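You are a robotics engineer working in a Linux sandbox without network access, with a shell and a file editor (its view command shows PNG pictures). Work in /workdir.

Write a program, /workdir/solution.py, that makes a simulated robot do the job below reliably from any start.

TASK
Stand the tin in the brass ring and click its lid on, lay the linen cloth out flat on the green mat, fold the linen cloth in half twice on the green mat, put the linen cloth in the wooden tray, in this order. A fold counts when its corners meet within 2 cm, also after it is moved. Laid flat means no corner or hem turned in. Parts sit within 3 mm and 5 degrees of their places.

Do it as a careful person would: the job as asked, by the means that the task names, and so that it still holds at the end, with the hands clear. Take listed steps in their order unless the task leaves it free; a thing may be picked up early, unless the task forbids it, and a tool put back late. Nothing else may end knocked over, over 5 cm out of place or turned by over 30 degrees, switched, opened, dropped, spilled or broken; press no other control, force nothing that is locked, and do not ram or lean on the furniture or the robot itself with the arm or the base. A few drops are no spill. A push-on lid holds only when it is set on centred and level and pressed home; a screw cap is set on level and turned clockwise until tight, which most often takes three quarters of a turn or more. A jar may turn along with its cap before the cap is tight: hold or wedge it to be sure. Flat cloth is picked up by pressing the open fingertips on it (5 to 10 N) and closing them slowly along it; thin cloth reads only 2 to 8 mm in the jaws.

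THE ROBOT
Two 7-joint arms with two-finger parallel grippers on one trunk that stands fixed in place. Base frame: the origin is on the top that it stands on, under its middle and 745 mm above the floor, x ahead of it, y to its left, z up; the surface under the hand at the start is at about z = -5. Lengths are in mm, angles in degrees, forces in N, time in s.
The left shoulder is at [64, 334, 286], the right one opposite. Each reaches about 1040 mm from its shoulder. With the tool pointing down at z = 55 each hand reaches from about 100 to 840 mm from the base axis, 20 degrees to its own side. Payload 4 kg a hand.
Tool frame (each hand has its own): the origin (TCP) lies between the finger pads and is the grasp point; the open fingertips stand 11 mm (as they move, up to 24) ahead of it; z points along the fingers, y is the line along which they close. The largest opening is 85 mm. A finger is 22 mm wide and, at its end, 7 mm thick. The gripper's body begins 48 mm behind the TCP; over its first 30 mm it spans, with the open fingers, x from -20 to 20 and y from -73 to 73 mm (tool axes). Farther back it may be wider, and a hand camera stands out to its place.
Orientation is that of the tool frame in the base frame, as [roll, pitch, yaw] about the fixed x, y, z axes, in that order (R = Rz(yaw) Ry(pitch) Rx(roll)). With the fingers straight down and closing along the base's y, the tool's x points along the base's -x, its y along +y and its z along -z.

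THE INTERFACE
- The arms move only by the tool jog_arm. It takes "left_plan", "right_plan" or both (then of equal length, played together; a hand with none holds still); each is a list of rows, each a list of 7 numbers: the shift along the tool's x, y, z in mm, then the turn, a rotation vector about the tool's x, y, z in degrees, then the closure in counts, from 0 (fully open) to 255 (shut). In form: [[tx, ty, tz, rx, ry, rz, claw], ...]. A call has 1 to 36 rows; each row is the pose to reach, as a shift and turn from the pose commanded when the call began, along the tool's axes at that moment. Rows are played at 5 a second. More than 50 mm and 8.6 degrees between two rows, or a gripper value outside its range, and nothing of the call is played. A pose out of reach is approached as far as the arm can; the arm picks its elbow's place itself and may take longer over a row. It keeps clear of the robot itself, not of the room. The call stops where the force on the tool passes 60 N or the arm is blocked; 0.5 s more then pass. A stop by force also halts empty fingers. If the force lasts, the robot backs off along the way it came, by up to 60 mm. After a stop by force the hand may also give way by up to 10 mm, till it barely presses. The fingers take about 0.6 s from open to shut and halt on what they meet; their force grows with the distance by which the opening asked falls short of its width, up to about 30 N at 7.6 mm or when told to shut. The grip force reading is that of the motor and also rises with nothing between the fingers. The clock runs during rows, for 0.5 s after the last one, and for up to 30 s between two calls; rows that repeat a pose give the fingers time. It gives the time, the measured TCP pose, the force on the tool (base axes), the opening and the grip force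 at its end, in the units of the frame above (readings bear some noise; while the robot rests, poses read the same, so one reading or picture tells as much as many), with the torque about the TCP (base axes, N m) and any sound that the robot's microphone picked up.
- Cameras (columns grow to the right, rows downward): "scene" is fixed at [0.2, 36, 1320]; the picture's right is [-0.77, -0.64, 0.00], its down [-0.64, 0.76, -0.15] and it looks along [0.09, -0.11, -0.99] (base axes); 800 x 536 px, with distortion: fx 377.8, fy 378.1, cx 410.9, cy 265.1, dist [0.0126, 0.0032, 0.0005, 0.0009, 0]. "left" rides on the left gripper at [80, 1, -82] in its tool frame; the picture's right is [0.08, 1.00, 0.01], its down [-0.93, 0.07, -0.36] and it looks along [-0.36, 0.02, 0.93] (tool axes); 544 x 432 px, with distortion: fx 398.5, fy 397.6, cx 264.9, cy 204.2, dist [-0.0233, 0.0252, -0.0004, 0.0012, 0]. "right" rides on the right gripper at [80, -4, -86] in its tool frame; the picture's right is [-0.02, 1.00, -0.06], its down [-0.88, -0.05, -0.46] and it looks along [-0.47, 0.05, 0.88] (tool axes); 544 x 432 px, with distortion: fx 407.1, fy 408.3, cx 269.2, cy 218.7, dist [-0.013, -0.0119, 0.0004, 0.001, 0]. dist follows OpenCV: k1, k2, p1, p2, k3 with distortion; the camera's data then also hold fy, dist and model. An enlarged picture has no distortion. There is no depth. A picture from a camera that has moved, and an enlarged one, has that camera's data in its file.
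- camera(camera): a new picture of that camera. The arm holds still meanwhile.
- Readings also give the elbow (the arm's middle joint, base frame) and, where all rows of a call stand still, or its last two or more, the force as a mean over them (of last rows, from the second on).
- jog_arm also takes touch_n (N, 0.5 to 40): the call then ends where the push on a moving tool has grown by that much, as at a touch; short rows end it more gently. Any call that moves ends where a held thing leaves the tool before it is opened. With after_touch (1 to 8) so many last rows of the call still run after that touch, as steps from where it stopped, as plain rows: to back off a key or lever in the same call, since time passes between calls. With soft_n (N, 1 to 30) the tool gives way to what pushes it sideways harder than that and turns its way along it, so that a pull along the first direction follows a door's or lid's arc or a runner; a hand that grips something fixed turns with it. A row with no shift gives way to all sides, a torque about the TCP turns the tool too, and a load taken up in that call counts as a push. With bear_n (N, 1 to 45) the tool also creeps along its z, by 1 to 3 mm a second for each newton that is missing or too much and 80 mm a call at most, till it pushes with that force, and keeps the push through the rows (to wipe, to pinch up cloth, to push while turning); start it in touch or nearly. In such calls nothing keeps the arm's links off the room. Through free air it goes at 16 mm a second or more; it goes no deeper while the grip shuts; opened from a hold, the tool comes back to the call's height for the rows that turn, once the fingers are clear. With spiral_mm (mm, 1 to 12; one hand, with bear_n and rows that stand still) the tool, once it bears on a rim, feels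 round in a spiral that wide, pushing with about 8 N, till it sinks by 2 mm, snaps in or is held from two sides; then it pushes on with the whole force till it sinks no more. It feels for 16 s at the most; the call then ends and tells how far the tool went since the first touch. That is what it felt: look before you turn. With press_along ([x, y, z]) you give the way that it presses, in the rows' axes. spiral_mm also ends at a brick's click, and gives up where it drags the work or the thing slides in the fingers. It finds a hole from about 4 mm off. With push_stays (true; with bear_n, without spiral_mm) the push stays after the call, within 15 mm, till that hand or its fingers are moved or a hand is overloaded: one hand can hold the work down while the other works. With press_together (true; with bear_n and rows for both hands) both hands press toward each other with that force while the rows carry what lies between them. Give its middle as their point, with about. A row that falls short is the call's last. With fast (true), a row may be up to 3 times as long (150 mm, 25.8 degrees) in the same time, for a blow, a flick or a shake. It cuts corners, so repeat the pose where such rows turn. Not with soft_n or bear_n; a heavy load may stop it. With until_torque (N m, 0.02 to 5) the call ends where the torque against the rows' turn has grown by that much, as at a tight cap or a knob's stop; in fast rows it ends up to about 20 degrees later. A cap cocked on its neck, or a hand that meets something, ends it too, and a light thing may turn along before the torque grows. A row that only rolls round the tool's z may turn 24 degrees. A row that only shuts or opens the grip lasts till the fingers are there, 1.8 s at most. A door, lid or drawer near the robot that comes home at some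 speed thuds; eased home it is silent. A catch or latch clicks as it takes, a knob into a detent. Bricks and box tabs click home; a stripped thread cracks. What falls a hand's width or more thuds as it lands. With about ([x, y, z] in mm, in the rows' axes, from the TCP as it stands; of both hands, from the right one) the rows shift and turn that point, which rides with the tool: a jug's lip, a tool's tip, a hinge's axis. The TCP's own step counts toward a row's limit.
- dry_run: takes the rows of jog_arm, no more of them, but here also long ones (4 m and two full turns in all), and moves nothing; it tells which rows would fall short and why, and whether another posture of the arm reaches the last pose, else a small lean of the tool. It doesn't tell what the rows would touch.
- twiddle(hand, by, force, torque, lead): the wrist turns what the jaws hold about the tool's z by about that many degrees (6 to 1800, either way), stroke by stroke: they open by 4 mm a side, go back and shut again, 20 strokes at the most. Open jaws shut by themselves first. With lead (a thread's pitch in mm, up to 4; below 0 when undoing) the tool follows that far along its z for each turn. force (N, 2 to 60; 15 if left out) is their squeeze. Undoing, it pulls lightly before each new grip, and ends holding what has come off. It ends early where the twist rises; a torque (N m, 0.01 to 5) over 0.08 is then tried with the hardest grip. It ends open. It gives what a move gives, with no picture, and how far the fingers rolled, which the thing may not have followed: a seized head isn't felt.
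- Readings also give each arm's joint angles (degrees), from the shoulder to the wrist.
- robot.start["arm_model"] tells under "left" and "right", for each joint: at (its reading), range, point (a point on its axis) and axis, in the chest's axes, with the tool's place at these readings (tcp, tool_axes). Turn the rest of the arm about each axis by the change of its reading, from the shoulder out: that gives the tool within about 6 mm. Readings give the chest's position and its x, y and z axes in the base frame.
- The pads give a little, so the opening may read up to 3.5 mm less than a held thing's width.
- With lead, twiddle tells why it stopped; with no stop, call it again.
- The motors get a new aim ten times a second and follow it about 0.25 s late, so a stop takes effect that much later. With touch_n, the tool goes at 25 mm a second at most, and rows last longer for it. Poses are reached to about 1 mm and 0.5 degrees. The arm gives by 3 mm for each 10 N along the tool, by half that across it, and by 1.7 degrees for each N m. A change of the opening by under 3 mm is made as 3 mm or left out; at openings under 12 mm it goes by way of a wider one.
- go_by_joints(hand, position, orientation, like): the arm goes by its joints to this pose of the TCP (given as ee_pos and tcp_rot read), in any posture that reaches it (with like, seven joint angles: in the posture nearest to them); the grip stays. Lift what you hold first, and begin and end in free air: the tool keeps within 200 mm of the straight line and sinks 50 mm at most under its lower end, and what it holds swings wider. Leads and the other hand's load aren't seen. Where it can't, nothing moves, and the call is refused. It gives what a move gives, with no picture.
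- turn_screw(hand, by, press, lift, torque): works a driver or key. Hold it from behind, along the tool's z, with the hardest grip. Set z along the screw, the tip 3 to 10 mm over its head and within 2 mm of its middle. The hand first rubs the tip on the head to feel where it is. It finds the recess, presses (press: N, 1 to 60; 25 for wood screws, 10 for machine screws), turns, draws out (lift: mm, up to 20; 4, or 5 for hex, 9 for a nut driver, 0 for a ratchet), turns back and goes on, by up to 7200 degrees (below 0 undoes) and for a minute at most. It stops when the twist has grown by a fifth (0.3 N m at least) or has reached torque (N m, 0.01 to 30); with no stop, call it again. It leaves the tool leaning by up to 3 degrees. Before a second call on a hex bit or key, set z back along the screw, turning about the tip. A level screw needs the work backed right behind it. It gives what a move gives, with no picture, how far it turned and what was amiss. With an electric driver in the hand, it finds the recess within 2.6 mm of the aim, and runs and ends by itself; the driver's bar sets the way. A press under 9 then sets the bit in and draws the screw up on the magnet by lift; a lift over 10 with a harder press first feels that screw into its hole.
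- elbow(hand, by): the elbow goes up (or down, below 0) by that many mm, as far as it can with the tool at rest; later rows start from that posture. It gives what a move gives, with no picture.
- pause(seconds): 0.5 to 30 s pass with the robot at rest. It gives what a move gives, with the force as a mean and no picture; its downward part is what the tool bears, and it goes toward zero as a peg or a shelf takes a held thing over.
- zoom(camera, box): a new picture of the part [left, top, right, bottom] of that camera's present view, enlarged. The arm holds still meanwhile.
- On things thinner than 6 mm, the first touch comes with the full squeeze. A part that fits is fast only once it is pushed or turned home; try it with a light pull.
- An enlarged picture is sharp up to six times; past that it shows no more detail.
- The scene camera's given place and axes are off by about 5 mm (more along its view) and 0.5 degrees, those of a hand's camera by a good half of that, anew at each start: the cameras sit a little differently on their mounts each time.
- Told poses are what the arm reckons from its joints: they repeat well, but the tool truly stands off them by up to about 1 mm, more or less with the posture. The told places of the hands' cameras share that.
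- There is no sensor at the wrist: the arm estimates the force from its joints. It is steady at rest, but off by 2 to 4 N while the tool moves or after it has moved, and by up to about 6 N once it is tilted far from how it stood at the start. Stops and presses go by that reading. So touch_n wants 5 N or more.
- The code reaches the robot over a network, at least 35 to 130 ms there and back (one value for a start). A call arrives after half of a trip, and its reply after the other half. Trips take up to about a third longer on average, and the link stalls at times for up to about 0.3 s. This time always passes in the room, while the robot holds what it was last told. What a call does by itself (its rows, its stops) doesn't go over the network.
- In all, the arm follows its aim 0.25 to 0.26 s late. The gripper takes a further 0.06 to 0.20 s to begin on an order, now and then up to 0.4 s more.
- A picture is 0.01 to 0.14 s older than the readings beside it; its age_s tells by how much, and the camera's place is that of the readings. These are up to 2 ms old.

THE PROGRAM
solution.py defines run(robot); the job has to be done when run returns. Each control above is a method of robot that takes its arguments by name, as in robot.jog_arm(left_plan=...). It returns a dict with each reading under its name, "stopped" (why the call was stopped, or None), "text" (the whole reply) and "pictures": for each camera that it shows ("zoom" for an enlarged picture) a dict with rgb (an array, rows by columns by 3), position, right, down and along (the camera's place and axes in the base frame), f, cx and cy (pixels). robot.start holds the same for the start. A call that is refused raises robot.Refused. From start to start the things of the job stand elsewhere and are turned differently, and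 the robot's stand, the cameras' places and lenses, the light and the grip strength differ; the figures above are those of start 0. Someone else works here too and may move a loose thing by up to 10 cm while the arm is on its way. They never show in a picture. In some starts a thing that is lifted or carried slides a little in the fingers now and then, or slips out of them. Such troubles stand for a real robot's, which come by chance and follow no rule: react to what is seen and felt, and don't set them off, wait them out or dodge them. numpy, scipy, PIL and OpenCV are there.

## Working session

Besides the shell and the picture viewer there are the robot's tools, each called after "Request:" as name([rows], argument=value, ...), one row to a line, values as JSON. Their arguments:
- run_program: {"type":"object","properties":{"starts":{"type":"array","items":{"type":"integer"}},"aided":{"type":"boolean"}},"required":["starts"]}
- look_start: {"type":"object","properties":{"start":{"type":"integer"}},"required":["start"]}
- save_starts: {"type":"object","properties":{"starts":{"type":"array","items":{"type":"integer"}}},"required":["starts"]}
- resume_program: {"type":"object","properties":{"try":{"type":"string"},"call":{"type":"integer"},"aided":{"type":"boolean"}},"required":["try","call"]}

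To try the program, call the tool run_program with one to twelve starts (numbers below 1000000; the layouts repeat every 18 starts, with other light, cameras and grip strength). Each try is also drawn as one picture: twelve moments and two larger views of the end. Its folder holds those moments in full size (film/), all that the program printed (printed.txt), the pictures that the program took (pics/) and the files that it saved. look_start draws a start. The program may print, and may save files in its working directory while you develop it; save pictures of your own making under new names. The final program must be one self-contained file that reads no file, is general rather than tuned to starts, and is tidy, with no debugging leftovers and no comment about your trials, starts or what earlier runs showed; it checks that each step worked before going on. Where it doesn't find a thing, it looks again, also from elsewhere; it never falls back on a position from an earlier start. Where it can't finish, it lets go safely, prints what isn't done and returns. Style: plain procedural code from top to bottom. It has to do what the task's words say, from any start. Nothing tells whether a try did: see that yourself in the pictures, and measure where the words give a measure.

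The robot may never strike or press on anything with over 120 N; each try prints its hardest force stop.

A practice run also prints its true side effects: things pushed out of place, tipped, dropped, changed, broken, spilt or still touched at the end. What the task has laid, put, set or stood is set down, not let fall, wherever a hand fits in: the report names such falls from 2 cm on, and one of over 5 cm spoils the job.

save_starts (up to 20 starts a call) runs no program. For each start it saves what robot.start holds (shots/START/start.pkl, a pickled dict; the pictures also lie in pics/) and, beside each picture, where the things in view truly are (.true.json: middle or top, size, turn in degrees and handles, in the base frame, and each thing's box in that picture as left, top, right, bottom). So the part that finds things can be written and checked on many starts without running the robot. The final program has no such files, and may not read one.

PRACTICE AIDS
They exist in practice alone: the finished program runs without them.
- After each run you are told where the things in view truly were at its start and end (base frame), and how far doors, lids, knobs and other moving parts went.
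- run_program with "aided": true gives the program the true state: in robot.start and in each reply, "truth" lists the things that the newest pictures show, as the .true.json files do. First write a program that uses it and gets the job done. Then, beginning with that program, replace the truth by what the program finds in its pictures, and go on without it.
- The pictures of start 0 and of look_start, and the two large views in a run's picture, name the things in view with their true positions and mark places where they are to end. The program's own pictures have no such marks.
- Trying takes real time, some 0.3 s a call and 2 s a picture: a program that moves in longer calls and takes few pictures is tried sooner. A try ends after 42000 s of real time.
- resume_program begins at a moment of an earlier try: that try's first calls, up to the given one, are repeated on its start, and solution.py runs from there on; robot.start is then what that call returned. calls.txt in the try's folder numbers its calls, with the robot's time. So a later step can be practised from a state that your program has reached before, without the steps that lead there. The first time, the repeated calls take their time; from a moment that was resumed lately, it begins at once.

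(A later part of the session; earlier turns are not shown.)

```bash
cd /workdir && cat src/d_clothsee.py
```

```text
# ---------------------------------------------------------------- seeing the cloth

def circle(middle, radius, z):
    return lifted(np.asarray(middle) + radius * way(np.arange(0, 360, 20)), z)


def open_mat(view):
    """The cells of a plan view in which nothing but the mat or the cloth can show."""
    z0, picture = S['z0'], view['picture']
    free = covered(view, [spot(along, out) for along in (S['end'], S['far end']) for out in (0, S['back'] - S['front'])])
    tray = corners_of(*S['tray'])
    hiding = [[lifted(tray, z0), lifted(tray, z0 + TRAY_RIM + 2)],
              [circle([0, 0], 58, z0), circle([-60, 0], 58, z0), circle([10, 0], 62, z0 + 90), circle([-30, 0], 40, 350)]]
    hiding += [[circle(foot, 76, z0), circle(foot, 62, 330)] for foot in FOOT.values()]
    for body in hiding:
        free &= ~covered(view, shadow(picture, np.vstack(body), z0))
    return grown(free & view['seen'], -4)


def find_stripes(picture, middle):
    """Points on the cloth's blue stripes, wherever it lies, or None."""
    view = plan_view(picture, middle, 400, S['z0'] + 12)
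    blue = blur(view['colour'][..., 2] - view['colour'][..., 0], 1)
    light = view['colour'][..., 2]
    thin = cv2.morphologyEx(blue, cv2.MORPH_TOPHAT, cv2.getStructuringElement(cv2.MORPH_ELLIPSE, (13, 13)))
    dark = cv2.morphologyEx(view['colour'][..., 0], cv2.MORPH_BLACKHAT, np.ones((13, 13)))
    stripes = grown(view['seen'], -8) & (thin > .04) & (dark > .04) & (light > np.median(light[view['seen']]) + .05)
    stripes &= cv2.morphologyEx(light, cv2.MORPH_BLACKHAT, np.ones((13, 13))) < 2 * thin
    density = blur(stripes, 35)
    if density.max() < .02:
        return None
    labels = ndimage.label(grown(stripes & (blur(stripes, 5) > .12), 22))[0]
    return view['grid'][stripes & (labels == np.argmax(np.bincount(labels[stripes])[1:]) + 1)]


def mat_view(picture, earlier=None):
    """A plan view of the place of work. A further picture only fills in what the earlier view did not show."""
    view = plan_view(picture, spot(S['work'], -175), 400, S['z0'] + 2)
    view['free'] = open_mat(view)
    if earlier is not None:
        cast = np.median((earlier['colour'] - view['colour'])[earlier['free'] & view['free']], axis=0)
        view['colour'] = np.where(earlier['free'][..., None], earlier['colour'], view['colour'] + cast)
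        view.update(picture=earlier['picture'], seen=view['seen'] | earlier['seen'], free=view['free'] | earlier['free'])
    return view


def find_cloth(view):
    """The cloth's shape where it lies on the open mat, or None."""
    free = view['free']
    green = blur(view['colour'] @ GREEN, .6)
    top = np.percentile(green[free], 90)
    values, cut = np.clip(green[free], top - .45, top), top - .12
    for _ in range(8):
        if not (values < cut).any():
            return None
        cut = (np.median(values[values < cut]) + np.median(values[values >= cut])) / 2
    pale = grown(grown(free & (green < cut), -2), 2)
    core = largest(grown(pale, -7))
    if core.sum() < 3000:
        return None
    mask = ndimage.binary_fill_holes(largest(pale & grown(core, 30)))
    red = view['colour'][..., 0]
    if np.median(red[mask & ~grown(mask, -9)]) - np.median(red[free & grown(mask, 9) & ~mask]) < .2:
        return None
    edge = outline(view, mask)
    blue = blur(view['colour'][..., 2] - view['colour'][..., 0], 1.2)
    slope = (cv2.Sobel(blue, cv2.CV_32F, 1, 0) + 1j * cv2.Sobel(blue, cv2.CV_32F, 0, 1)) * grown(mask, -4)
    cloth = dict(view, mask=mask, edge=edge, hidden=~grown(free, -3)[cells(view, edge)],
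                 middle=view['grid'][mask].mean(0), stripes=-slope ** 2)
    stripes = (blur(cloth['stripes'].real, 10) + 1j * blur(cloth['stripes'].imag, 10))[cells(view, edge)]
    along = (np.roll(edge, -10, 0) - np.roll(edge, 10, 0)) @ [1, 1j]
    cloth['with the weave'] = np.exp(-(wrap(np.degrees(np.angle(along) - np.angle(stripes) / 2), 90) / 12) ** 2 / 2)
    cloth['tips'] = find_tips(cloth)
    return cloth


def find_cloth_in_bay(picture):
    """The cloth's outline against the wood of the tray's large bay, or None."""
    middle, angle, size = S['bay']
    view = plan_view(picture, middle, 170, S['z0'] + TRAY_FLOOR + 3)
    bay, blue = covered(view, corners_of(middle, angle, size + 4)) & view['seen'], view['colour'][..., 2]
    wood, linen = np.percentile(blue[bay], [12, 60])
    if linen - wood < .4:
        return None
    edge = outline(view, grown(grown(bay & (blue > .35 * wood + .65 * linen), -2), 2))
    return dict(view, edge=edge, hidden=~grown(bay, -2)[cells(view, edge)])


def fit_line(points):
    """A line through points: its middle, its direction and the points' mean distance from it."""
    middle = points.mean(0)
    _, spread, axes = np.linalg.svd(points - middle, full_matrices=False)
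    return middle, axes[0] * np.sign(axes[0] @ (points[-1] - points[0]) + 1e-9), spread[1] / np.sqrt(len(points))


def crossing(first, second):
    return first[0] + first[1] * cross(second[0] - first[0], second[1]) / (cross(first[1], second[1]) + 1e-9)


def find_tips(cloth):
    """The points of the outline, each with a measure of how much it looks like one of the cloth's own corners."""
    edge, count = cloth['edge'], len(cloth['edge'])

    def bend(near, far):
        before, after = np.roll(edge, near, 0) - np.roll(edge, far, 0), np.roll(edge, -far, 0) - np.roll(edge, -near, 0)
        return np.degrees(np.arctan2(cross(before, after), (before * after).sum(1)))

    tips = []
    for i in np.flatnonzero((bend(0, 9) == ndimage.maximum_filter1d(bend(0, 9), 25, mode='wrap')) & (bend(3, 16) > 35)):
        if cloth['hidden'][(i + np.arange(-8, 9)) % count].any():
            continue
        sides = [fit_line(edge[(i + sign * np.arange(4, 34)) % count]) for sign in (1, -1)]
        angle = max((heading(sides[1][1]) - heading(sides[0][1]) + 60) % 360 - 60, 0)
        inner = edge[i] + way(heading(sides[0][1]) + angle / 2) * 12
        stripes = cloth['stripes'][covered(cloth, circle(inner, 30, 0)[:, :2])]
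        order = abs(stripes.sum()) / (np.abs(stripes).sum() + 1e-9)
        skew = max(abs(wrap(heading(side[1]) - np.degrees(np.angle(stripes.sum())) / 2, 90)) for side in sides)
        blunt = length(crossing(*sides) - edge[i])
        faults = [(angle - 90) / 18, skew / 14, max(side[2] for side in sides) / 1.3, max(blunt - 2, 0) / 2.5, (1 - order) / .35]
        tips.append(dict(index=i, at=edge[i], corner=float(np.exp(-np.square(faults).sum() / 2))))
    return tips


def four_sides(cloth):
    """The quadrangle that fits the outline: its corners, and how far the outline strays from its sides and each corner."""
    edge = cloth['edge']
    angle = cv2.minAreaRect(np.float32(edge))[2]
    ends = [np.argmax(edge @ way(angle + 45 + 90 * k)) for k in range(4)]
    runs = [edge[(a + np.arange(max((b - a) % len(edge), 20))) % len(edge)][6:-6] for a, b in zip(ends, np.roll(ends, -1))]
    lines = [fit_line(run) for run in runs]
    corners = np.array([crossing(lines[k - 1], lines[k]) for k in range(4)])
    wavy = max(np.abs(cross(run - line[0], line[1])).max() for run, line in zip(runs, lines))
    blunt = ((corners - edge[ends]) * way(angle + 45 + 90 * np.arange(4))).sum(1)
    return corners, wavy, blunt


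def side_lengths(corners):
    return np.linalg.norm(np.roll(corners, -1, 0) - corners, axis=1)


def hem_beyond(picture, point, outward, reach):
    """How far beyond a point the cloth ends, going by the step in the blue light, in which its stripes hardly show."""
    along, out = np.arange(-12, 13.)[:, None, None], np.arange(-reach, reach, .5)
    colour, seen = sample(picture, point + along * way(heading(outward) + 90) + out[:, None] * outward, S['z0'] + 2)
    return out[(ndimage.gaussian_filter1d(colour[..., 2], 3, axis=1, order=1) * seen).sum(0).argmin()]


def look_at_cloth(aim, height):
    """The cloth on the mat as seen from above, or None. If a part of it is out of view, look there too."""
    park('left')
    log_tag('cloth')
    cloth = None
    for _ in range(3):
        cloth = find_cloth(mat_view(look_at(aim, height), cloth))
        if cloth is None:
            break
        unseen = ~grown(cloth['seen'], -9)[cells(cloth, cloth['edge'])]
        if not unseen.any():
            break
        aim = aim + unit(cloth['edge'][unseen].mean(0) - aim) * 80
    log_cloth(cloth)
    return cloth
```

```bash
cd /workdir && cat src/e_cloth.py
```

```text
# ---------------------------------------------------------------- handling the cloth

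CLOTH_SIDE = 338
PINCH = 42  # the opening from which the fingertips gather a ridge of cloth
HELD = .5  # the jaws read more than this with cloth in them
SIDE = {'left': 1, 'right': -1}
HAND_BALLS = np.array([[0, 0, -60, 48], [0, 35, -60, 32], [0, -35, -60, 32], [85, 0, -90, 32],
                       [55, 0, -160, 50], [0, 0, -250, 50]], float)


def hand_balls(q):
    return q[:3] + HAND_BALLS[:, :3] @ tool_axes(q).T


def usable(hand, q):
    """Whether the arm reaches the pose with its hand clear of the trunk and of both arms' feet."""
    posts = np.array([[15, 0], FOOT['left'], FOOT['right']])
    gaps = np.linalg.norm(hand_balls(q)[:, None, :2] - posts, axis=-1) - HAND_BALLS[:, 3:]
    return gaps.min() > 58 and in_reach(hand, q)


def arms_apart(left, right):
    arms = [np.linspace(FOOT[hand], wrist(q)[:2], 25) for hand, q in zip(HANDS, (left, right))]
    gaps = np.linalg.norm(hand_balls(left)[:, None] - hand_balls(right), axis=-1) - HAND_BALLS[:, 3:] - HAND_BALLS[:, 3]
    return np.linalg.norm(arms[0][:, None] - arms[1], axis=-1).min() > 135 and gaps.min() > 25


def pinch_poses(hand, xy, yaw, opening=PINCH):
    """The usable poses with both open fingertips on the mat, for this yaw and for the opposite one."""
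    poses = []
    for angle in yaw + 180 * np.arange(-3, 4):
        if abs(angle - middle_yaw(hand, xy)) < 180:
            toward = way(angle) * np.sign(way(angle) @ (FOOT[hand] - xy)) * (1 if length(xy - FOOT[hand]) < 450 else -1)
            leaning = (tip_pose(xy, 0, angle, opening, toward * slant) for slant in range(0, 25, 3))
            poses.append(next((q for q in leaning if usable(hand, q) and in_reach(hand, changed(q, rise=40))), None))
    return [q for q in poses if q is not None]


def pair(middle, axis, span, height, turns=(0, 0), lean=0):
    """Both hands shut, span apart along the axis, the left one at its head and leaning out by `lean`."""
    return {hand: hold_pose(hand, middle + SIDE[hand] * way(axis) * span / 2, height, axis + turn,
                            lean=-way(axis) * lean * (hand == 'left')) for hand, turn in zip(HANDS, turns)}


def set_down(goals):
    """Bring the fingertips down until they touch."""
    for hand in sorted(goals, reverse=True):
        jump(hand, raised(hand, goals[hand]))
    play(in_step([{hand: changed(q, rise=up) for hand, q in goals.items()} for up in (40, 20, 8)], 25, 7))
    for hand, q in goals.items():
        touch_down(hand, q)


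def gathering(hand, press=2.4):
    """Rows that press the open fingertips on the cloth and shut them along it."""
    wide = 85 - S['claw'][hand] / 3
    return [changed(hand, rise=tip_ahead(w) - tip_ahead(wide) - press, opening=w)
            for w in (wide, *np.linspace(wide, 13, 5), 0, 0)]


def pinch(goals):
    set_down(goals)
    log_hand('down', *goals)
    rows = {hand: gathering(hand) for hand in goals}
    play(rows)
    log_hand('pinch', *goals)
    if min(map(opening, goals)) < HELD:
        play({hand: rows[hand][::-1] for hand in goals})
        raise Mishap('the fingers got no cloth')


def check_held(hands=HANDS):
    if min(map(opening, hands)) < HELD:
        raise Mishap('the cloth slipped out of a hand')


def let_go(axis, gap=18):
    """Open both hands a little and draw them off the ends of the ridge that they held."""
    play({hand: [changed(hand, opening=gap)] * 2 for hand in HANDS})
    apart = {hand: raised(hand, changed(hand, pose(hand)[:2] + SIDE[hand] * way(axis) * 28), pose(hand)[2] - S['z0'] - 8)
             for hand in HANDS}
    play(in_step([apart, {hand: raised(hand, q) for hand, q in apart.items()}], 18, 7))


def lift_off(hands=HANDS):
    play(in_step([{hand: changed(hand, rise=up) for hand in hands} for up in (0, 3, 20)]
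                 + [{hand: raised(hand, pose(hand)) for hand in hands}], 32, 7))


def drag_out(hand):
    """Hang the cloth from one hand and lay it down at full length at the place of work."""
    q = pose(hand)
    low, high = (150, 290) if hand == 'right' else (20, 220)
    yaw = np.clip(q[3], low, high)
    path = [(tip_place(q), max(q[2] - S['z0'], 50), q[3]), (spot(S['work'] - 40, -190), max(q[2], 150), yaw)]
    path += [(spot(S['work'] + along, out), height, yaw) for along, out, height in
             ((60, -160, 460), (290, -130, 460), (220, -135, 400), (-90, -160, 60), (-135, -160, 16))]
    carry([{hand: hold_pose(hand, *point)} for point in path], 38)
    play({hand: [changed(hand, opening=50)] * 2})
    S['crumpled'] = []


def put_down():
    """After a mishap, lay down on the mat what is still held."""
    for _ in range(3):
        holding = [hand for hand in HANDS if S['claw'][hand] > 240 and opening(hand) > HELD]
        log_hand('put down')
        for hand in HANDS:
            if hand not in holding[-1:] and S['claw'][hand] > 200:
                play({hand: [changed(hand, rise=3, opening=40)] * 2})
        for hand in HANDS:
            if holding and hand != holding[-1]:
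                park(hand)
        try:
            if holding:
                drag_out(holding[-1])
            return
        except Mishap:
            continue


def tray_room(xy):
    """How far a point lies outside the tray."""
    return -cv2.pointPolygonTest(np.float32(corners_of(*S['tray'])), tuple(map(float, xy)), True)


def fetch_cloth():
    """Find the cloth by its stripes, take it by the end that is nearest to the place of work and draw it there."""
    park('left')
    log_tag('heap')
    for place in (spot(S['end'], -380), spot(S['work'], -200), S['bay'][0], spot(S['end'] - 200, -380)):
        points = find_stripes(look_at(place, 500, -30), place)
        if points is not None and length(points.mean(0) - place) > 110:
            points = find_stripes(look_at(points.mean(0), 500, -30), points.mean(0))
        if points is not None:
            break
    else:
        raise GiveUp('the cloth was not found')
    middle = points.mean(0)
    goal = spot(S['work'] - 80, -100) + S['dice'].normal(size=2) * 60 * S['fetches']
    S['fetches'] += 1
    for xy in points[np.argsort(np.linalg.norm(points - goal, axis=1))][20::10]:
        xy = xy + unit(middle - xy) * 14
        poses = pinch_poses('right', xy, heading(middle - xy))
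        if poses and abs(tray_room(xy)) > 45:
            log('fetch', xy, middle); log_truth('linen cloth')
            pinch({'right': min(poses, key=lambda q: abs(q[3] - 220))})
            return drag_out('right')
    raise GiveUp('the cloth lies out of reach')


def grips_at(cloth, hand, tip, axis):
    """Pinches near a tip with both fingertips on the cloth, as (cost, pose); best is a ridge along the axis."""
    near = cloth['grid'][covered(cloth, circle(tip['at'], 70, 0)[:, :2]) & cloth['mask']]
    near = near[np.argsort(np.linalg.norm(near - tip['at'], axis=1))]
    prints = np.array([[x, y] for x in (-12, 12) for y in (-PINCH / 2 - 11, 0, PINCH / 2 + 11)])
    grips = []
    for turn in (0, 30, -30, 60, -60, 90):
        yaw = axis + turn
        fits = cloth['mask'][cells(cloth, near[:, None] + prints @ way(np.array([yaw, yaw + 90])))].all(1)
        xy = near[fits.argmax()]
        if fits.any() and min(tray_room(xy + way(yaw + 90) * y) for y in (-34, 0, 34)) > 17:
            grips += [(abs(turn) / 250 + length(xy - tip['at']) / 150 + length(q[4:6]) / 100, q)
                      for q in pinch_poses(hand, xy, yaw)]
    return grips


def hem_likeness(cloth, a, b):
    """How far the outline between two tips runs straight, and along the stripes or across them (0 to 1)."""
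    edge, count = cloth['edge'], len(cloth['edge'])
    run, first = min(((q['index'] - p['index']) % count, p['index']) for p, q in ((a, b), (b, a)))
    straight = np.clip((length(a['at'] - b['at']) / run - .8) / .15, 0, 1)
    return cloth['with the weave'][(first + np.arange(run)) % count].mean() * straight


def can_spread(goals, turn):
    """Whether the wrists can turn far enough for the whole way over the front edge and back."""
    return all(abs(q[3] + turn - middle_yaw(hand, spot(S['work'] + SIDE[hand] * 155, out))) < 160
               for hand, q in goals.items() for out in (70, -310))


def choose_pair(cloth, tried):
    """Pinches at the two tips that most likely are the ends of one hem, on another side than those tried in vain.

    Returns the poses, whether it looks like a whole hem, and the side of the cloth as a heading.
    """
    def trust(tip):
        crumpled = any(length(xy - tip['at']) < 75 for xy in S['crumpled'])
        return 0 if crumpled else np.interp(tip['corner'], [0, .15, 1], [.1, .8, 1])

    pairs = []
    for a, b in permutations(cloth['tips'], 2):
        apart = length(a['at'] - b['at'])
        if apart > 190:
            hem, inward = hem_likeness(cloth, a, b), leads_inward(a['at'], b['at'], cloth['middle'])
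            side = heading(a['at'] - b['at']) + (-90 if inward else 90)
            whole = hem > .5 and 295 < apart < 365 and cloth['mask'].sum() > 55000
            score = (1.2 * np.interp(hem, [.25, .55], [0, 1]) * np.interp(apart, [275, 300, 350, 375], [0, 1, 1, 0])
                     + np.interp(apart, [170, 320, 340, 460], [0, .3, .3, -1]) + .4 * hem + .8 * (trust(a) + trust(b))
                     + .2 * inward + whole * (.3 * inward + min(apart - 295, 28) / 30)
                     - 1.5 * sum(abs(wrap(side - other)) < 45 for other in tried) + S['dice'].normal() * .05)
            pairs.append((score, whole, side, a, b))
    best = (-99, None, False, 0)
    for score, whole, side, a, b in sorted(pairs, key=lambda entry: -entry[0]):
        axis = heading(a['at'] - b['at'])
        turn = wrap(heading(S['u']) - axis)
        if score - .4 < best[0] or abs(turn) > 135:
            continue
        for (left_cost, left), (right_cost, right) in product(grips_at(cloth, 'left', a, axis), grips_at(cloth, 'right', b, axis)):
            goals = {'left': left, 'right': right}
            twist = abs(left[3] + turn - 135) + abs(right[3] + turn - 190)
            total = score - left_cost - right_cost - abs(turn) / 500 - twist / 3000
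            if total > best[0] and can_spread(goals, turn) and arms_apart(left, right):
                best = total, goals, whole and max(abs(wrap(q[3] - axis, 180)) for q in (left, right)) < 5, side
                log_pair = (round(score, 2), round(total, 2), uv(a['at']), uv(b['at']), a['corner'], b['corner'], turn, wrap(left[3] - axis, 180), wrap(right[3] - axis, 180))
    if best[1]: log('pair', *log_pair)  # dev
    return best[1:]


def leads_inward(left, right, body):
    """Whether the cloth's body is in front of the hands once they stand side by side along the mat."""
    return cross(left - right, body - right) < 0


def shake_out(cloth):
    """Take the cloth by one tip and lay it down anew."""
    options = [(tip['corner'] + length(tip['at'] - cloth['middle']) / 200 - cost + S['dice'].normal() * .1, hand, q)
               for tip in cloth['tips'] for hand in HANDS
               for cost, q in grips_at(cloth, hand, tip, heading(tip['at'] - cloth['middle']))]
    if not options:
        return fetch_cloth()
    _, hand, q = max(options, key=lambda option: option[0])
    log('shake', hand, q)
    if hand == 'left':
        park('right')
    pinch({hand: q})
    drag_out(hand)


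def held_span():
    return length(tip_place(pose('left')) - tip_place(pose('right')))


def hang(goals):
    """Lift the cloth by two pinches and draw it gently taut between them. Returns their span and the hands' turns."""
    def pull():
        return (np.array(S['reply']['right_ft_force']) - S['reply']['left_ft_force'])[:2] @ S['u']

    pinch(goals)
    left, right = tip_place(goals['left']), tip_place(goals['right'])
    middle, span, square = (left + right) / 2, length(left - right) - 8, heading(S['u'])
    axis = square - wrap(square - heading(left - right))
    turns = [goals[hand][3] - axis for hand in HANDS]
    air = spot(S['work'], -140)
    carry([pair(middle, axis, span, 40, turns)]
          + [pair(middle + (air - middle) * t, axis + (square - axis) * t, span, 130 + 210 * min(1, 1.5 * t), turns)
             for t in np.linspace(0, 1, 7)], 40)
    pulls = [pull()]
    while span < 400 and pulls[-1] < np.median(pulls[-6:-1] or pulls) + 4:
        check_held()
        span += 8
        if play(in_step([pair(air, square, span, 340, turns)], 20, 7)):
            raise Mishap('the cloth was pulled out of a hand')
        pulls.append(pull())
    check_held()
    log('pulls', np.array(pulls))
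    return held_span() - 10, turns


def stroking(hand, reach):
    """Rows that open the shut jaws on the cloth: one fingertip holds it down while the other strokes it by `reach`."""
    q = pose(hand)
    return [changed(q, q[:2] + unit(reach) * w / 2, opening=w, rise=tip_ahead(w) - tip_ahead(0) - 1.5)
            for w in (0, *np.linspace(13, length(reach), 7))]


def smooth_ridges():
    """Stroke out the two pinched ridges toward the rear."""
    for hand in HANDS:
        touch_down(hand, changed(hand, rise=-8))
    play({hand: stroking(hand, (PINCH + 3) * (SIDE[hand] * S['u'] / 10 - S['v'])) for hand in HANDS})
    lift_off()


def lay_inward(span, turns, by_hem):
    """Let the cloth hang beyond the table's edge and draw it in over it, which wipes its trailing part flat."""
    square = heading(S['u'])
    along = max(S['work'], (corners_of(*S['tray']) @ S['u']).max() + span / 2 + 35)

    def at(out, height):
        return pair(spot(along, out), square, span, height, turns)

    last = next((out for out in range(-302, -150, 10) if all(usable(*entry) for entry in at(out, 8).items())), -150)
    rest, height = at(last, 8), 55 if by_hem or span > 330 else 110
    for hand, q in rest.items():
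        for level in pinch_poses(hand, tip_place(q) - S['v'] * PINCH / 2, q[3]):
            if by_hem and abs(level[3] - q[3]) < 1:
                rest[hand] = tip_pose(tip_place(q), 8, q[3], 0, level[4:6])
    carry([at(70, 330), at(70, height + 15), at(-100, height), at(last + 10, height), at(last - 2, 25), rest], 30)
    check_held()
    S['crumpled'] = [] if by_hem else [tip_place(q) for q in rest.values()]
    smooth_ridges() if by_hem else let_go(square, 36)


def lay_outward(span, turns):
    """Lay the cloth down toward the front and let go just past the table's edge, where the ridges fall out."""
    carry([pair(spot(S['work'], out), heading(S['u']), span, height, turns)
           for out, height in ((-305, 325), (-303, 300), (-235, 250), (-30, 45), (32, 14))], 26)
    S['crumpled'] = []
    let_go(heading(S['u']), 36)


def spread(cloth, goals, by_hem):
    """Hang the cloth from two points and lay it down. A held hem has to lead, or it would end folded back."""
    inward = leads_inward(tip_place(goals['left']), tip_place(goals['right']), cloth['middle'])
    span, turns = hang(goals)
    by_hem = by_hem and 275 < span < 330
    log('span', span, ('I' if inward else 'O') if by_hem else 'g')
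    if by_hem and not inward:
        lay_outward(span, turns)
    else:
        lay_inward(span, turns, by_hem)


def slide(places, shift, widen=0):
    """Press the shut fingertips on the cloth at these places ({hand: xy}) and shift it along the mat."""
    yaw = heading(S['u'])
    ends = {hand: hold_pose(hand, xy + shift + SIDE[hand] * S['u'] * widen, 0, yaw) for hand, xy in places.items()}
    begins = {hand: hold_pose(hand, xy, 115, yaw) for hand, xy in places.items()}
    leans = {hand: max(begins[hand][4:6], ends[hand][4:6], key=length) for hand in places}
    set_down({hand: tip_pose(xy, 0, yaw, 0, leans[hand]) for hand, xy in places.items()})
    play({hand: [changed(hand, rise=-1.5)] * 2 for hand in places})
    log_hand('pressing', *places)
    carry([{hand: changed(hand, pose(hand)[:2] + tip_place(ends[hand]) - xy, rise=-S['pressed'][hand])
            for hand, xy in places.items()}], 10)
    log_hand('slid', *places)
    lift_off(places)


def pull_back(cloth):
    """Slide a spread cloth that reaches over the front edge back by its rear corners. False if they are not in order."""
    inner = cloth['grid'][grown(cloth['mask'], -17)]
    if S['crumpled'] or cloth['mask'].sum() < 55000:
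        return False
    rear = (inner @ S['v']).min() - S['front']
    left, right = [inner[np.argmax(inner @ (SIDE[hand] * S['u'] - S['v']))] for hand in HANDS]
    shift = spot(S['work'], min(-336, rear - 10)) - (left + right) / 2
    if length(left - right) < 190 or rear + shift @ S['v'] < -365:
        return False
    log('pull back', uv(left), uv(right), shift @ S['v'])
    slide({'left': left, 'right': right}, shift, 2)
    return True


def pull_in(cloth):
    """Draw what hangs over the front edge up onto the mat."""
    inner = cloth['grid'][grown(cloth['mask'], -7)]
    band = inner[inner @ S['v'] > (inner @ S['v']).max() - 40]
    left, right = (band[band @ S['u'] * side > (band @ S['u'] * side).max() - 25].mean(0) for side in (1, -1))
    log('pull in', uv(left), uv(right))
    slide({'left': left, 'right': right} if length(left - right) > 190 else {'right': band.mean(0)}, -110 * S['v'])


def unevenness(cloth, side):
    """How far the cloth is from a square with this side on the open mat. Below 1, no corner or hem is turned in."""
    corners, wavy, blunt = four_sides(cloth)
    sides = side_lengths(corners)
    skew = abs(length(corners[0] - corners[2]) - length(corners[1] - corners[3]))
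    return max(wavy / 9, blunt.max() / 8, np.ptp(sides) / 21, skew / 24, (side - sides.mean()) / 7, cloth['hidden'].sum() / 15)


def lay_flat():
    """Spread the cloth again and again, from other sides when that gains nothing, until it lies flat.

    Each time that it comes out nearly flat, a little more of what is left is put down to its own size and waves.
    """
    widest, tried, nearly_flat = 0, [], 0
    for _ in range(45):
        try:
            cloth = look_at_cloth(spot(S['work'], -200), 570)
            if cloth is None:
                fetch_cloth()
                continue
            if unevenness(cloth, CLOTH_SIDE - nearly_flat) < min(1 + nearly_flat / 25, 1.4):
                corners = four_sides(cloth)[0]
                S['side'] = side_lengths(corners).mean()
                return corners
            area = cloth['mask'].sum()
            in_front = cloth['edge'] @ S['v'] > S['front'] - 12
            overhanging = (cloth['hidden'] & in_front).sum()
            if (cloth['hidden'] & ~in_front).mean() > .15 and area < 55000:
                fetch_cloth()
                continue
            if overhanging >= 15 and pull_back(cloth):
                continue
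            if overhanging > 110:
                pull_in(cloth)
                continue
            if area > widest + 4000:
                widest, tried = area, []
            nearly_flat += area > 104000
            goals, by_hem, side = choose_pair(cloth, tried)
            if goals and len(tried) < (12 if widest > 104000 else 4):
                tried.append(side)
                spread(cloth, goals, by_hem)
            else:
                widest, tried = 0, []
                shake_out(cloth)
        except Mishap as mishap:
            log('MISHAP', mishap)
            put_down()
    raise GiveUp('the cloth would not lie flat')
```

```bash
cd /workdir && cat src/f_fold.py
```

```text
# ---------------------------------------------------------------- folding the cloth and putting it away

OVERHANG = 22  # how far an end of the cloth is put over the table's edge, to be taken there by its faces
INSET = 21  # how far from the corners of that end the hands take it
FOUR_LAYERS = 2.2  # the jaws read more than this on the cloth folded twice


def finger_pose(xy, height, yaw, opening, tilt, splay):
    """The pose with the front fingertip at xy. Tilt points the fingers to the rear, splay points them to the tray."""
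    q = np.array([0, 0, 0, yaw, 0, 0, claw(opening)], float)
    pads = Rotation.from_euler('ZX', [yaw, tilt], degrees=True)
    axes = (pads * Rotation.from_euler('Y', splay, degrees=True)).as_matrix() @ np.diag([-1., 1., -1.])
    turned, q[4:6] = yaw_and_lean(axes)
    q[3] += wrap(turned - yaw)
    q[:3] = (lifted(xy, S['z0'] + height) + pads.apply([0, opening / 2, 11 * np.sin(np.radians(splay))])
             - axes[:, 2] * tip_ahead(opening))
    return q


def near_enough(hand, *poses):
    return all((joints := posture(hand, q)) is not None and joints[3] > 19 and joints[5] < 111 for q in poses)


def play_rows(rows):
    if play({hand: [row[hand] for row in rows] for hand in HANDS}):
        raise Mishap('a move with the cloth was stopped')


def ends_of(corners):
    """The rear and the front corners, the left one first in each pair."""
    order = corners[np.argsort(corners @ S['v'])]
    return [two[np.argsort(-two @ S['u'])] for two in (order[:2], order[2:])]


def folded_ends(cloth, square):
    """The ends of the folded cloth. Layers that do not cover each other show in the size of its outline."""
    if cloth is None:
        raise Mishap('the folded cloth was not found')
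    corners, wavy, blunt = four_sides(cloth)
    rear, front = ends_of(corners)
    sizes = side_lengths(corners) if square else np.array([length(left - right) for left, right in (rear, front)])
    excess = sizes - S['side'] / 2
    log('NOTE', 'excess', excess.round(), 'wavy %.0f blunt %.0f' % (wavy, blunt.max()), 'gap', log_gap(square))
    if excess.min() < -11 or excess.max() > 13 or wavy > 10 or blunt.max() > 10:
        raise Mishap('the folded cloth\'s corners do not meet')
    return rear, front


def overhanging_end(cloth):
    """The ends of the folded cloth on the mat, and how far it reaches beyond the table where each hand will take it."""
    rear, front = folded_ends(cloth, square=False)
    places = [spot(corner @ S['u'] - SIDE[hand] * INSET, S['table edge'] + OVERHANG) for hand, corner in zip(HANDS, front)]
    overhangs = np.array([OVERHANG + hem_beyond(cloth['picture'], xy, S['v'], 22) for xy in places])
    log('overhangs', dict(zip(HANDS, overhangs)))
    return rear, front, np.where(front @ S['v'] > S['front'] - 9, overhangs, 0)


def scoop_poses(hand, along, overhang, tilt, splay):
    """The poses by which the front finger gets under an overhanging end, those that shut the jaws, and where they do."""
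    def at(out, height, opening=wide_open(tilt)):
        return finger_pose(spot(along, S['table edge'] + out), height, heading(S['u']), opening, tilt, splay)

    cos, sin = way(tilt)
    deep = min(wide_open(tilt) * sin - 7, 32)
    if tilt < 38:  # the rear finger is on the cloth and has to stand still, so the front one comes in as the jaws close
        travel = min((13 + deep * sin / cos) * cos ** 2, overhang + 6)
        closed = travel / cos
    else:
        travel, closed = overhang + 6, 0
    under, gap = overhang + 10 - travel, wide_open(tilt) - closed
    pin = np.interp(tilt, [15, 30, 55], [overhang - 30, overhang - 26, 4])
    level = np.interp(tilt, [30, 55], [4 + 11 * abs(way(splay)[1]), 0])
    pinning = max(under - pin, 0) / cos
    around = ([at(overhang + 12 - 60 * cos, 110), at(overhang + 11, 25)]
              + [at(under + travel * (1 - t), t * closed * sin - deep, gap + closed * (1 - t)) for t in np.linspace(0, 1, 5)]
              + [at(under, level - pinning * sin, gap)])
    shutting = [at(pin + min(w, pinning) * cos, level - min(w, pinning) * sin, w)
                for w in (*np.linspace(gap, 29, 6), 25, 21, 17, 13, 0, 0)]
    return around, shutting, pin


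def wide_open(tilt):
    return 85 if tilt < 45 else 70


def edge_tilt(hand, along, overhang, splay):
    """The flattest tilt with which the hand can work at the table's edge."""
    for tilt in range(60, 7, -1):
        around, shutting, _ = scoop_poses(hand, along, overhang, tilt, splay)
        if near_enough(hand, *around, *shutting):
            break
    return tilt


def take_at_edge(front, overhangs, splays):
    """Take all layers of the overhanging end near its two corners.

    Returns for each hand where it holds the cloth, its tilt, and the length of the flap that reaches into its jaws.
    """
    places = {hand: corner @ S['u'] - SIDE[hand] * INSET for hand, corner in zip(HANDS, front)}
    overhangs = dict(zip(HANDS, overhangs))
    tilts = {hand: edge_tilt(hand, places[hand], overhangs[hand], splays[hand]) for hand in HANDS}
    plans = {hand: scoop_poses(hand, places[hand], overhangs[hand], tilts[hand], splays[hand]) for hand in HANDS}
    around, shutting = ([dict(zip(HANDS, both)) for both in zip(plans['left'][k], plans['right'][k])] for k in (0, 1))
    log('tilts', tilts, splays)
    jump('right', around[0]['right'])
    jump('left', changed(around[0]['left'], around[0]['left'][:2] + S['u'] * 30))
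    if play(in_step(around, 15, 7)):
        raise Mishap('the way round the table\'s edge was blocked')
    log_hand('under'); log_peek('right'); log_peek('left')
    play_rows(shutting)
    log_hand('taken'); log_peek('right'); log_peek('left')
    check_held()
    return ({hand: spot(places[hand], S['table edge'] + plans[hand][2]) for hand in HANDS}, tilts,
            {hand: overhangs[hand] - plans[hand][2] for hand in HANDS})


def toward_right_foot(along):
    """How much (-1 to 1) the right hand's work at the table's edge should give way along the mat for its reach."""
    off = FOOT['right'] - spot(along, 0)
    return np.clip(off @ S['u'] / 120, -1, 1) * np.interp(-off @ S['v'], [560, 615], [0, 1])


def fold_once(corners):
    """Lift the cloth by the middles of two opposite hems and lay it across the mat, one end over the table's edge."""
    middles = (corners + np.roll(corners, -1, 0)) / 2
    left, right = middles[np.argmax(middles @ S['u']) - np.array([0, 2])]
    axis, span = heading(left - right), length(left - right) - 26
    middle = (left + right) / 2 + way(axis + 90) * 2.3  # the half that comes to lie underneath loses a little in the fold
    axis, across, turns = heading(S['u']) + wrap(axis - heading(S['u'])), heading(S['u']) - 90, (0, 180)
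    goals = {hand: q for hand, turn in zip(HANDS, turns)
             for q in pinch_poses(hand, middle + SIDE[hand] * way(axis) * span / 2, axis) if abs(q[3] - axis - turn) < 1}
    if len(goals) < 2:
        raise Mishap('the middles of the hems are out of reach')
    pinch(goals)
    half = S['side'] / 2
    rest = spot(S['work'] - 84 + 55 * toward_right_foot(S['work'] - 35), S['table edge'] + OVERHANG - half + 1)
    air = rest + S['u'] * 215 + S['v'] * 25

    def at(xy, angle, height):
        return pair(xy, angle, span - 2, height, turns)

    carry([at(middle, axis, 30), at(middle, axis, half + 15)], 25)
    check_held()
    carry([at(middle + (air - middle) * t, axis + (across - axis) * t, half + 15) for t in np.linspace(0, 1, 9)], 25)
    carry([at(rest + (air - rest) * t, across, height) for t, height in ((.86, half - 25), (.23, 25), (.12, 8), (0, 6))], 18)
    check_held()
    log_hand('laid')
    let_go(across)
    log('FOLD1')
    return overhanging_end(look_at_cloth(rest + S['u'] * 65 + S['v'] * 15, 500))


def fold_again(rear, front, overhangs):
    """Take both layers of the overhanging end by its corners and lay it on the other end."""
    half, square, give = S['side'] / 2, heading(S['u']), min(toward_right_foot(front[1] @ S['u']), 0)
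    splays = {'left': 14 - 16 * give, 'right': 10 * give}
    if np.abs(overhangs - OVERHANG).max() > 10:
        raise Mishap('the end of the cloth does not lie at the table\'s edge')
    held, tilts, flaps = take_at_edge(front, overhangs, splays)
    turn = wrap(heading(front.mean(0) - rear.mean(0)) + 90 - square)
    leftward, forward = way(square + turn), way(square + turn - 90)
    hems = {hand: corner - leftward * SIDE[hand] * INSET for hand, corner in zip(HANDS, rear)}
    goal = {hand: hems[hand] + leftward * 4 + forward * (flaps[hand] + 12) for hand in HANDS}

    def one(hand, t, height, opening, last_tilt):
        return finger_pose(held[hand] + (goal[hand] - held[hand]) * t, height, square + turn * t, opening,
                           np.interp(t, [0, .6], [tilts[hand], last_tilt]), splays[hand])

    last = {hand: next((tilt for tilt in range(0, 24, 2) if usable(hand, one(hand, 1, 9, 34, tilt))), 24) for hand in HANDS}

    def at(t, height, opening=0):
        return {hand: one(hand, t, height, opening, last[hand]) for hand in HANDS}

    carry([at(.03, 30), at(.2, .55 * half), at(.42, .8 * half), at(.6, .8 * half), at(.92, 45)], 16)
    log_tag('over')
    for hand in HANDS:  # what the other end has come forward by was drawn into the jaws, and so counts twice
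        shift = hem_beyond(snap(hand), hems[hand], -forward, 24)
        goal[hand] = goal[hand] - forward * (shift + min(shift + 4, 0))
        log('NOTE shift', shift); log_cloth(None)
    carry([at(.97, 30), at(1, 20), at(1, 9)], 16)
    log_hand('over'); log_peek('right'); log_peek('left')
    check_held()
    play({hand: [at(1, 9, w)[hand] for w in (13, 20, 27, 34, 34)] for hand in HANDS})
    lift_off()
    log('FOLD2', last)
    return folded_ends(look_at_cloth(rear.mean(0) + S['v'] * half / 2, 380), square=True)


def push(path):
    """Push with the left hand's open jaws as a fence on the mat, along a path of (xy, heading)."""
    def fence(xy, angle, back=0, height=0):
        return hold_pose('left', xy - way(angle) * (7 + back), height, angle, 85)

    park('right')
    set_down({'left': fence(*path[0], 21)})
    level = pose('left')[2] - fence(*path[0], 21)[2] - 2
    if move('left', fence(*path[0], 21, level), *(fence(*point, 0, level) for point in path), step=9):
        raise Mishap('the folded cloth could not be pushed')
    log_hand('pushed %.1f' % level, 'left'); log_peek('left')
    move('left', fence(*path[-1], 0, level + 5), fence(*path[-1], 14, level + 7), fence(*path[-1], 16, 50), step=15)


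def push_to_edge(rear, front):
    """Push the folded cloth by its closed side through a quarter turn, until its open side overhangs the table.

    Returns the corners at the mat's edge and how far the cloth overhangs at each.
    """
    middle, width = (rear + front).mean(0) / 2, np.mean([length(left - right) for left, right in (rear, front)])
    first, last = heading(S['u']) + wrap(heading(front[1] - rear[1]) + 90 - heading(S['u'])), heading(S['u']) - 90
    pivot, line = middle + way(first - 90) * 105, S['table edge'] + OVERHANG + 1 - width
    path = [(pivot + way(angle + 90) * 125 - way(angle) * width / 2, angle) for angle in np.linspace(first, last, 25)]
    for _ in range(3):
        goal = spot(path[-1][0] @ S['u'], line)
        push(path + [(goal, last)])
        rear, front, overhangs = overhanging_end(look_at_cloth(goal + S['v'] * 75 - S['u'] * 15, 380))
        if overhangs.max() > OVERHANG + 14:
            break
        if overhangs.min() > OVERHANG - 5:
            return front, overhangs
        line = rear.mean(0) @ S['v'] - S['front'] + OVERHANG + 4 - overhangs.mean()
        path = [(spot((rear + front).mean(0) / 2 @ S['u'], (rear @ S['v']).min() - S['front']), last)]
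    raise Mishap('the folded cloth does not lie at the table\'s edge')


def put_in_tray(front, overhangs):
    """Take the folded cloth by its open side, all four corners in one hand, and draw it in over the tray's rear rim."""
    half, square = S['side'] / 2, heading(S['u'])
    bay, angle, size = S['bay']
    angle = square + wrap(angle - square)
    ahead, rim = way(angle - 90), -size[1] / 2 - TRAY_WALL
    lines = {hand: bay + way(angle) * SIDE[hand] * (length(front[0] - front[1]) / 2 - INSET) for hand in HANDS}
    splays, last = {'right': min(16 * toward_right_foot(front[1] @ S['u']), 0)}, {'left': 25, 'right': 0}
    for hand in ('right', 'left'):
        splays.setdefault(hand, abs(splays['right']) + 14)
        while splays[hand] < 60 and not near_enough(hand, *(
                finger_pose(lines[hand] + ahead * out, height, angle, 0, last[hand], splays[hand])
                for out, height in ((rim - 25, half + 35), (half / 2 + 5, 45)))):
            splays[hand] += 1
    held, tilts, flaps = take_at_edge(front, overhangs, splays)
    if opening('left') < FOUR_LAYERS:
        raise Mishap('not all corners came into the jaws')

    def lifting(t, height):
        return {hand: finger_pose(held[hand] - (S['v'] * 70 + S['u'] * 90 * t) * t, height - flaps[hand], square, 0,
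                                  tilts[hand] * (1 - t) + last[hand] * t, splays[hand]) for hand in HANDS}

    def laying(out, height, bent=0, opening=0):
        return {hand: finger_pose(lines[hand] + ahead * (out + opening - bent * flaps[hand]), height - (1 - bent) * flaps[hand],
                                  angle, opening, last[hand], splays[hand]) for hand in HANDS}

    carry([lifting(.15, 55), lifting(.55, half - 10), lifting(1, half + 35)], 18)
    check_held()
    log_hand('hung'); log_peek('scene')
    carry([laying(rim - 22, half + 40)], 20)
    carry([laying(rim - 22, half + 12), laying(rim + 15, half), laying(half / 2 - 30, 45, 1), laying(half / 2, 25, 1),
           laying(half / 2, TRAY_FLOOR + 6, 1)], 16)
    log_hand('in tray'); log_peek('left')
    check_held()
    play({hand: [laying(half / 2, TRAY_FLOOR + up, 1, w)[hand] for up, w in ((6, 13), (6, 22), (6, 22), (12, 22), (40, 22))]
          for hand in HANDS})
    play(in_step([{hand: changed(hand, pose(hand)[:2] + S['u'] * 45 - S['v'] * 30, rise=90) for hand in HANDS}], 25, 7))
    park('left')
    log('TRAY'); log_tag('bay')
    cloth = find_cloth_in_bay(look_at(bay, 360))
    log_cloth(cloth)
    folded_ends(cloth, square=True)
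    if cloth['hidden'].mean() > .2:
        raise Mishap('the cloth lies on the tray\'s rim')


def fold_flat(corners):
    front, overhangs = push_to_edge(*fold_again(*fold_once(corners)))
    survey_tray('lid on the tin')
    put_in_tray(front, overhangs)


def fold_and_put_away():
    for _ in range(8):
        try:
            return fold_flat(lay_flat())
        except Mishap as mishap:
            log('MISHAP', mishap)
            put_down()
    raise GiveUp('the cloth could not be folded and put away neatly')
```

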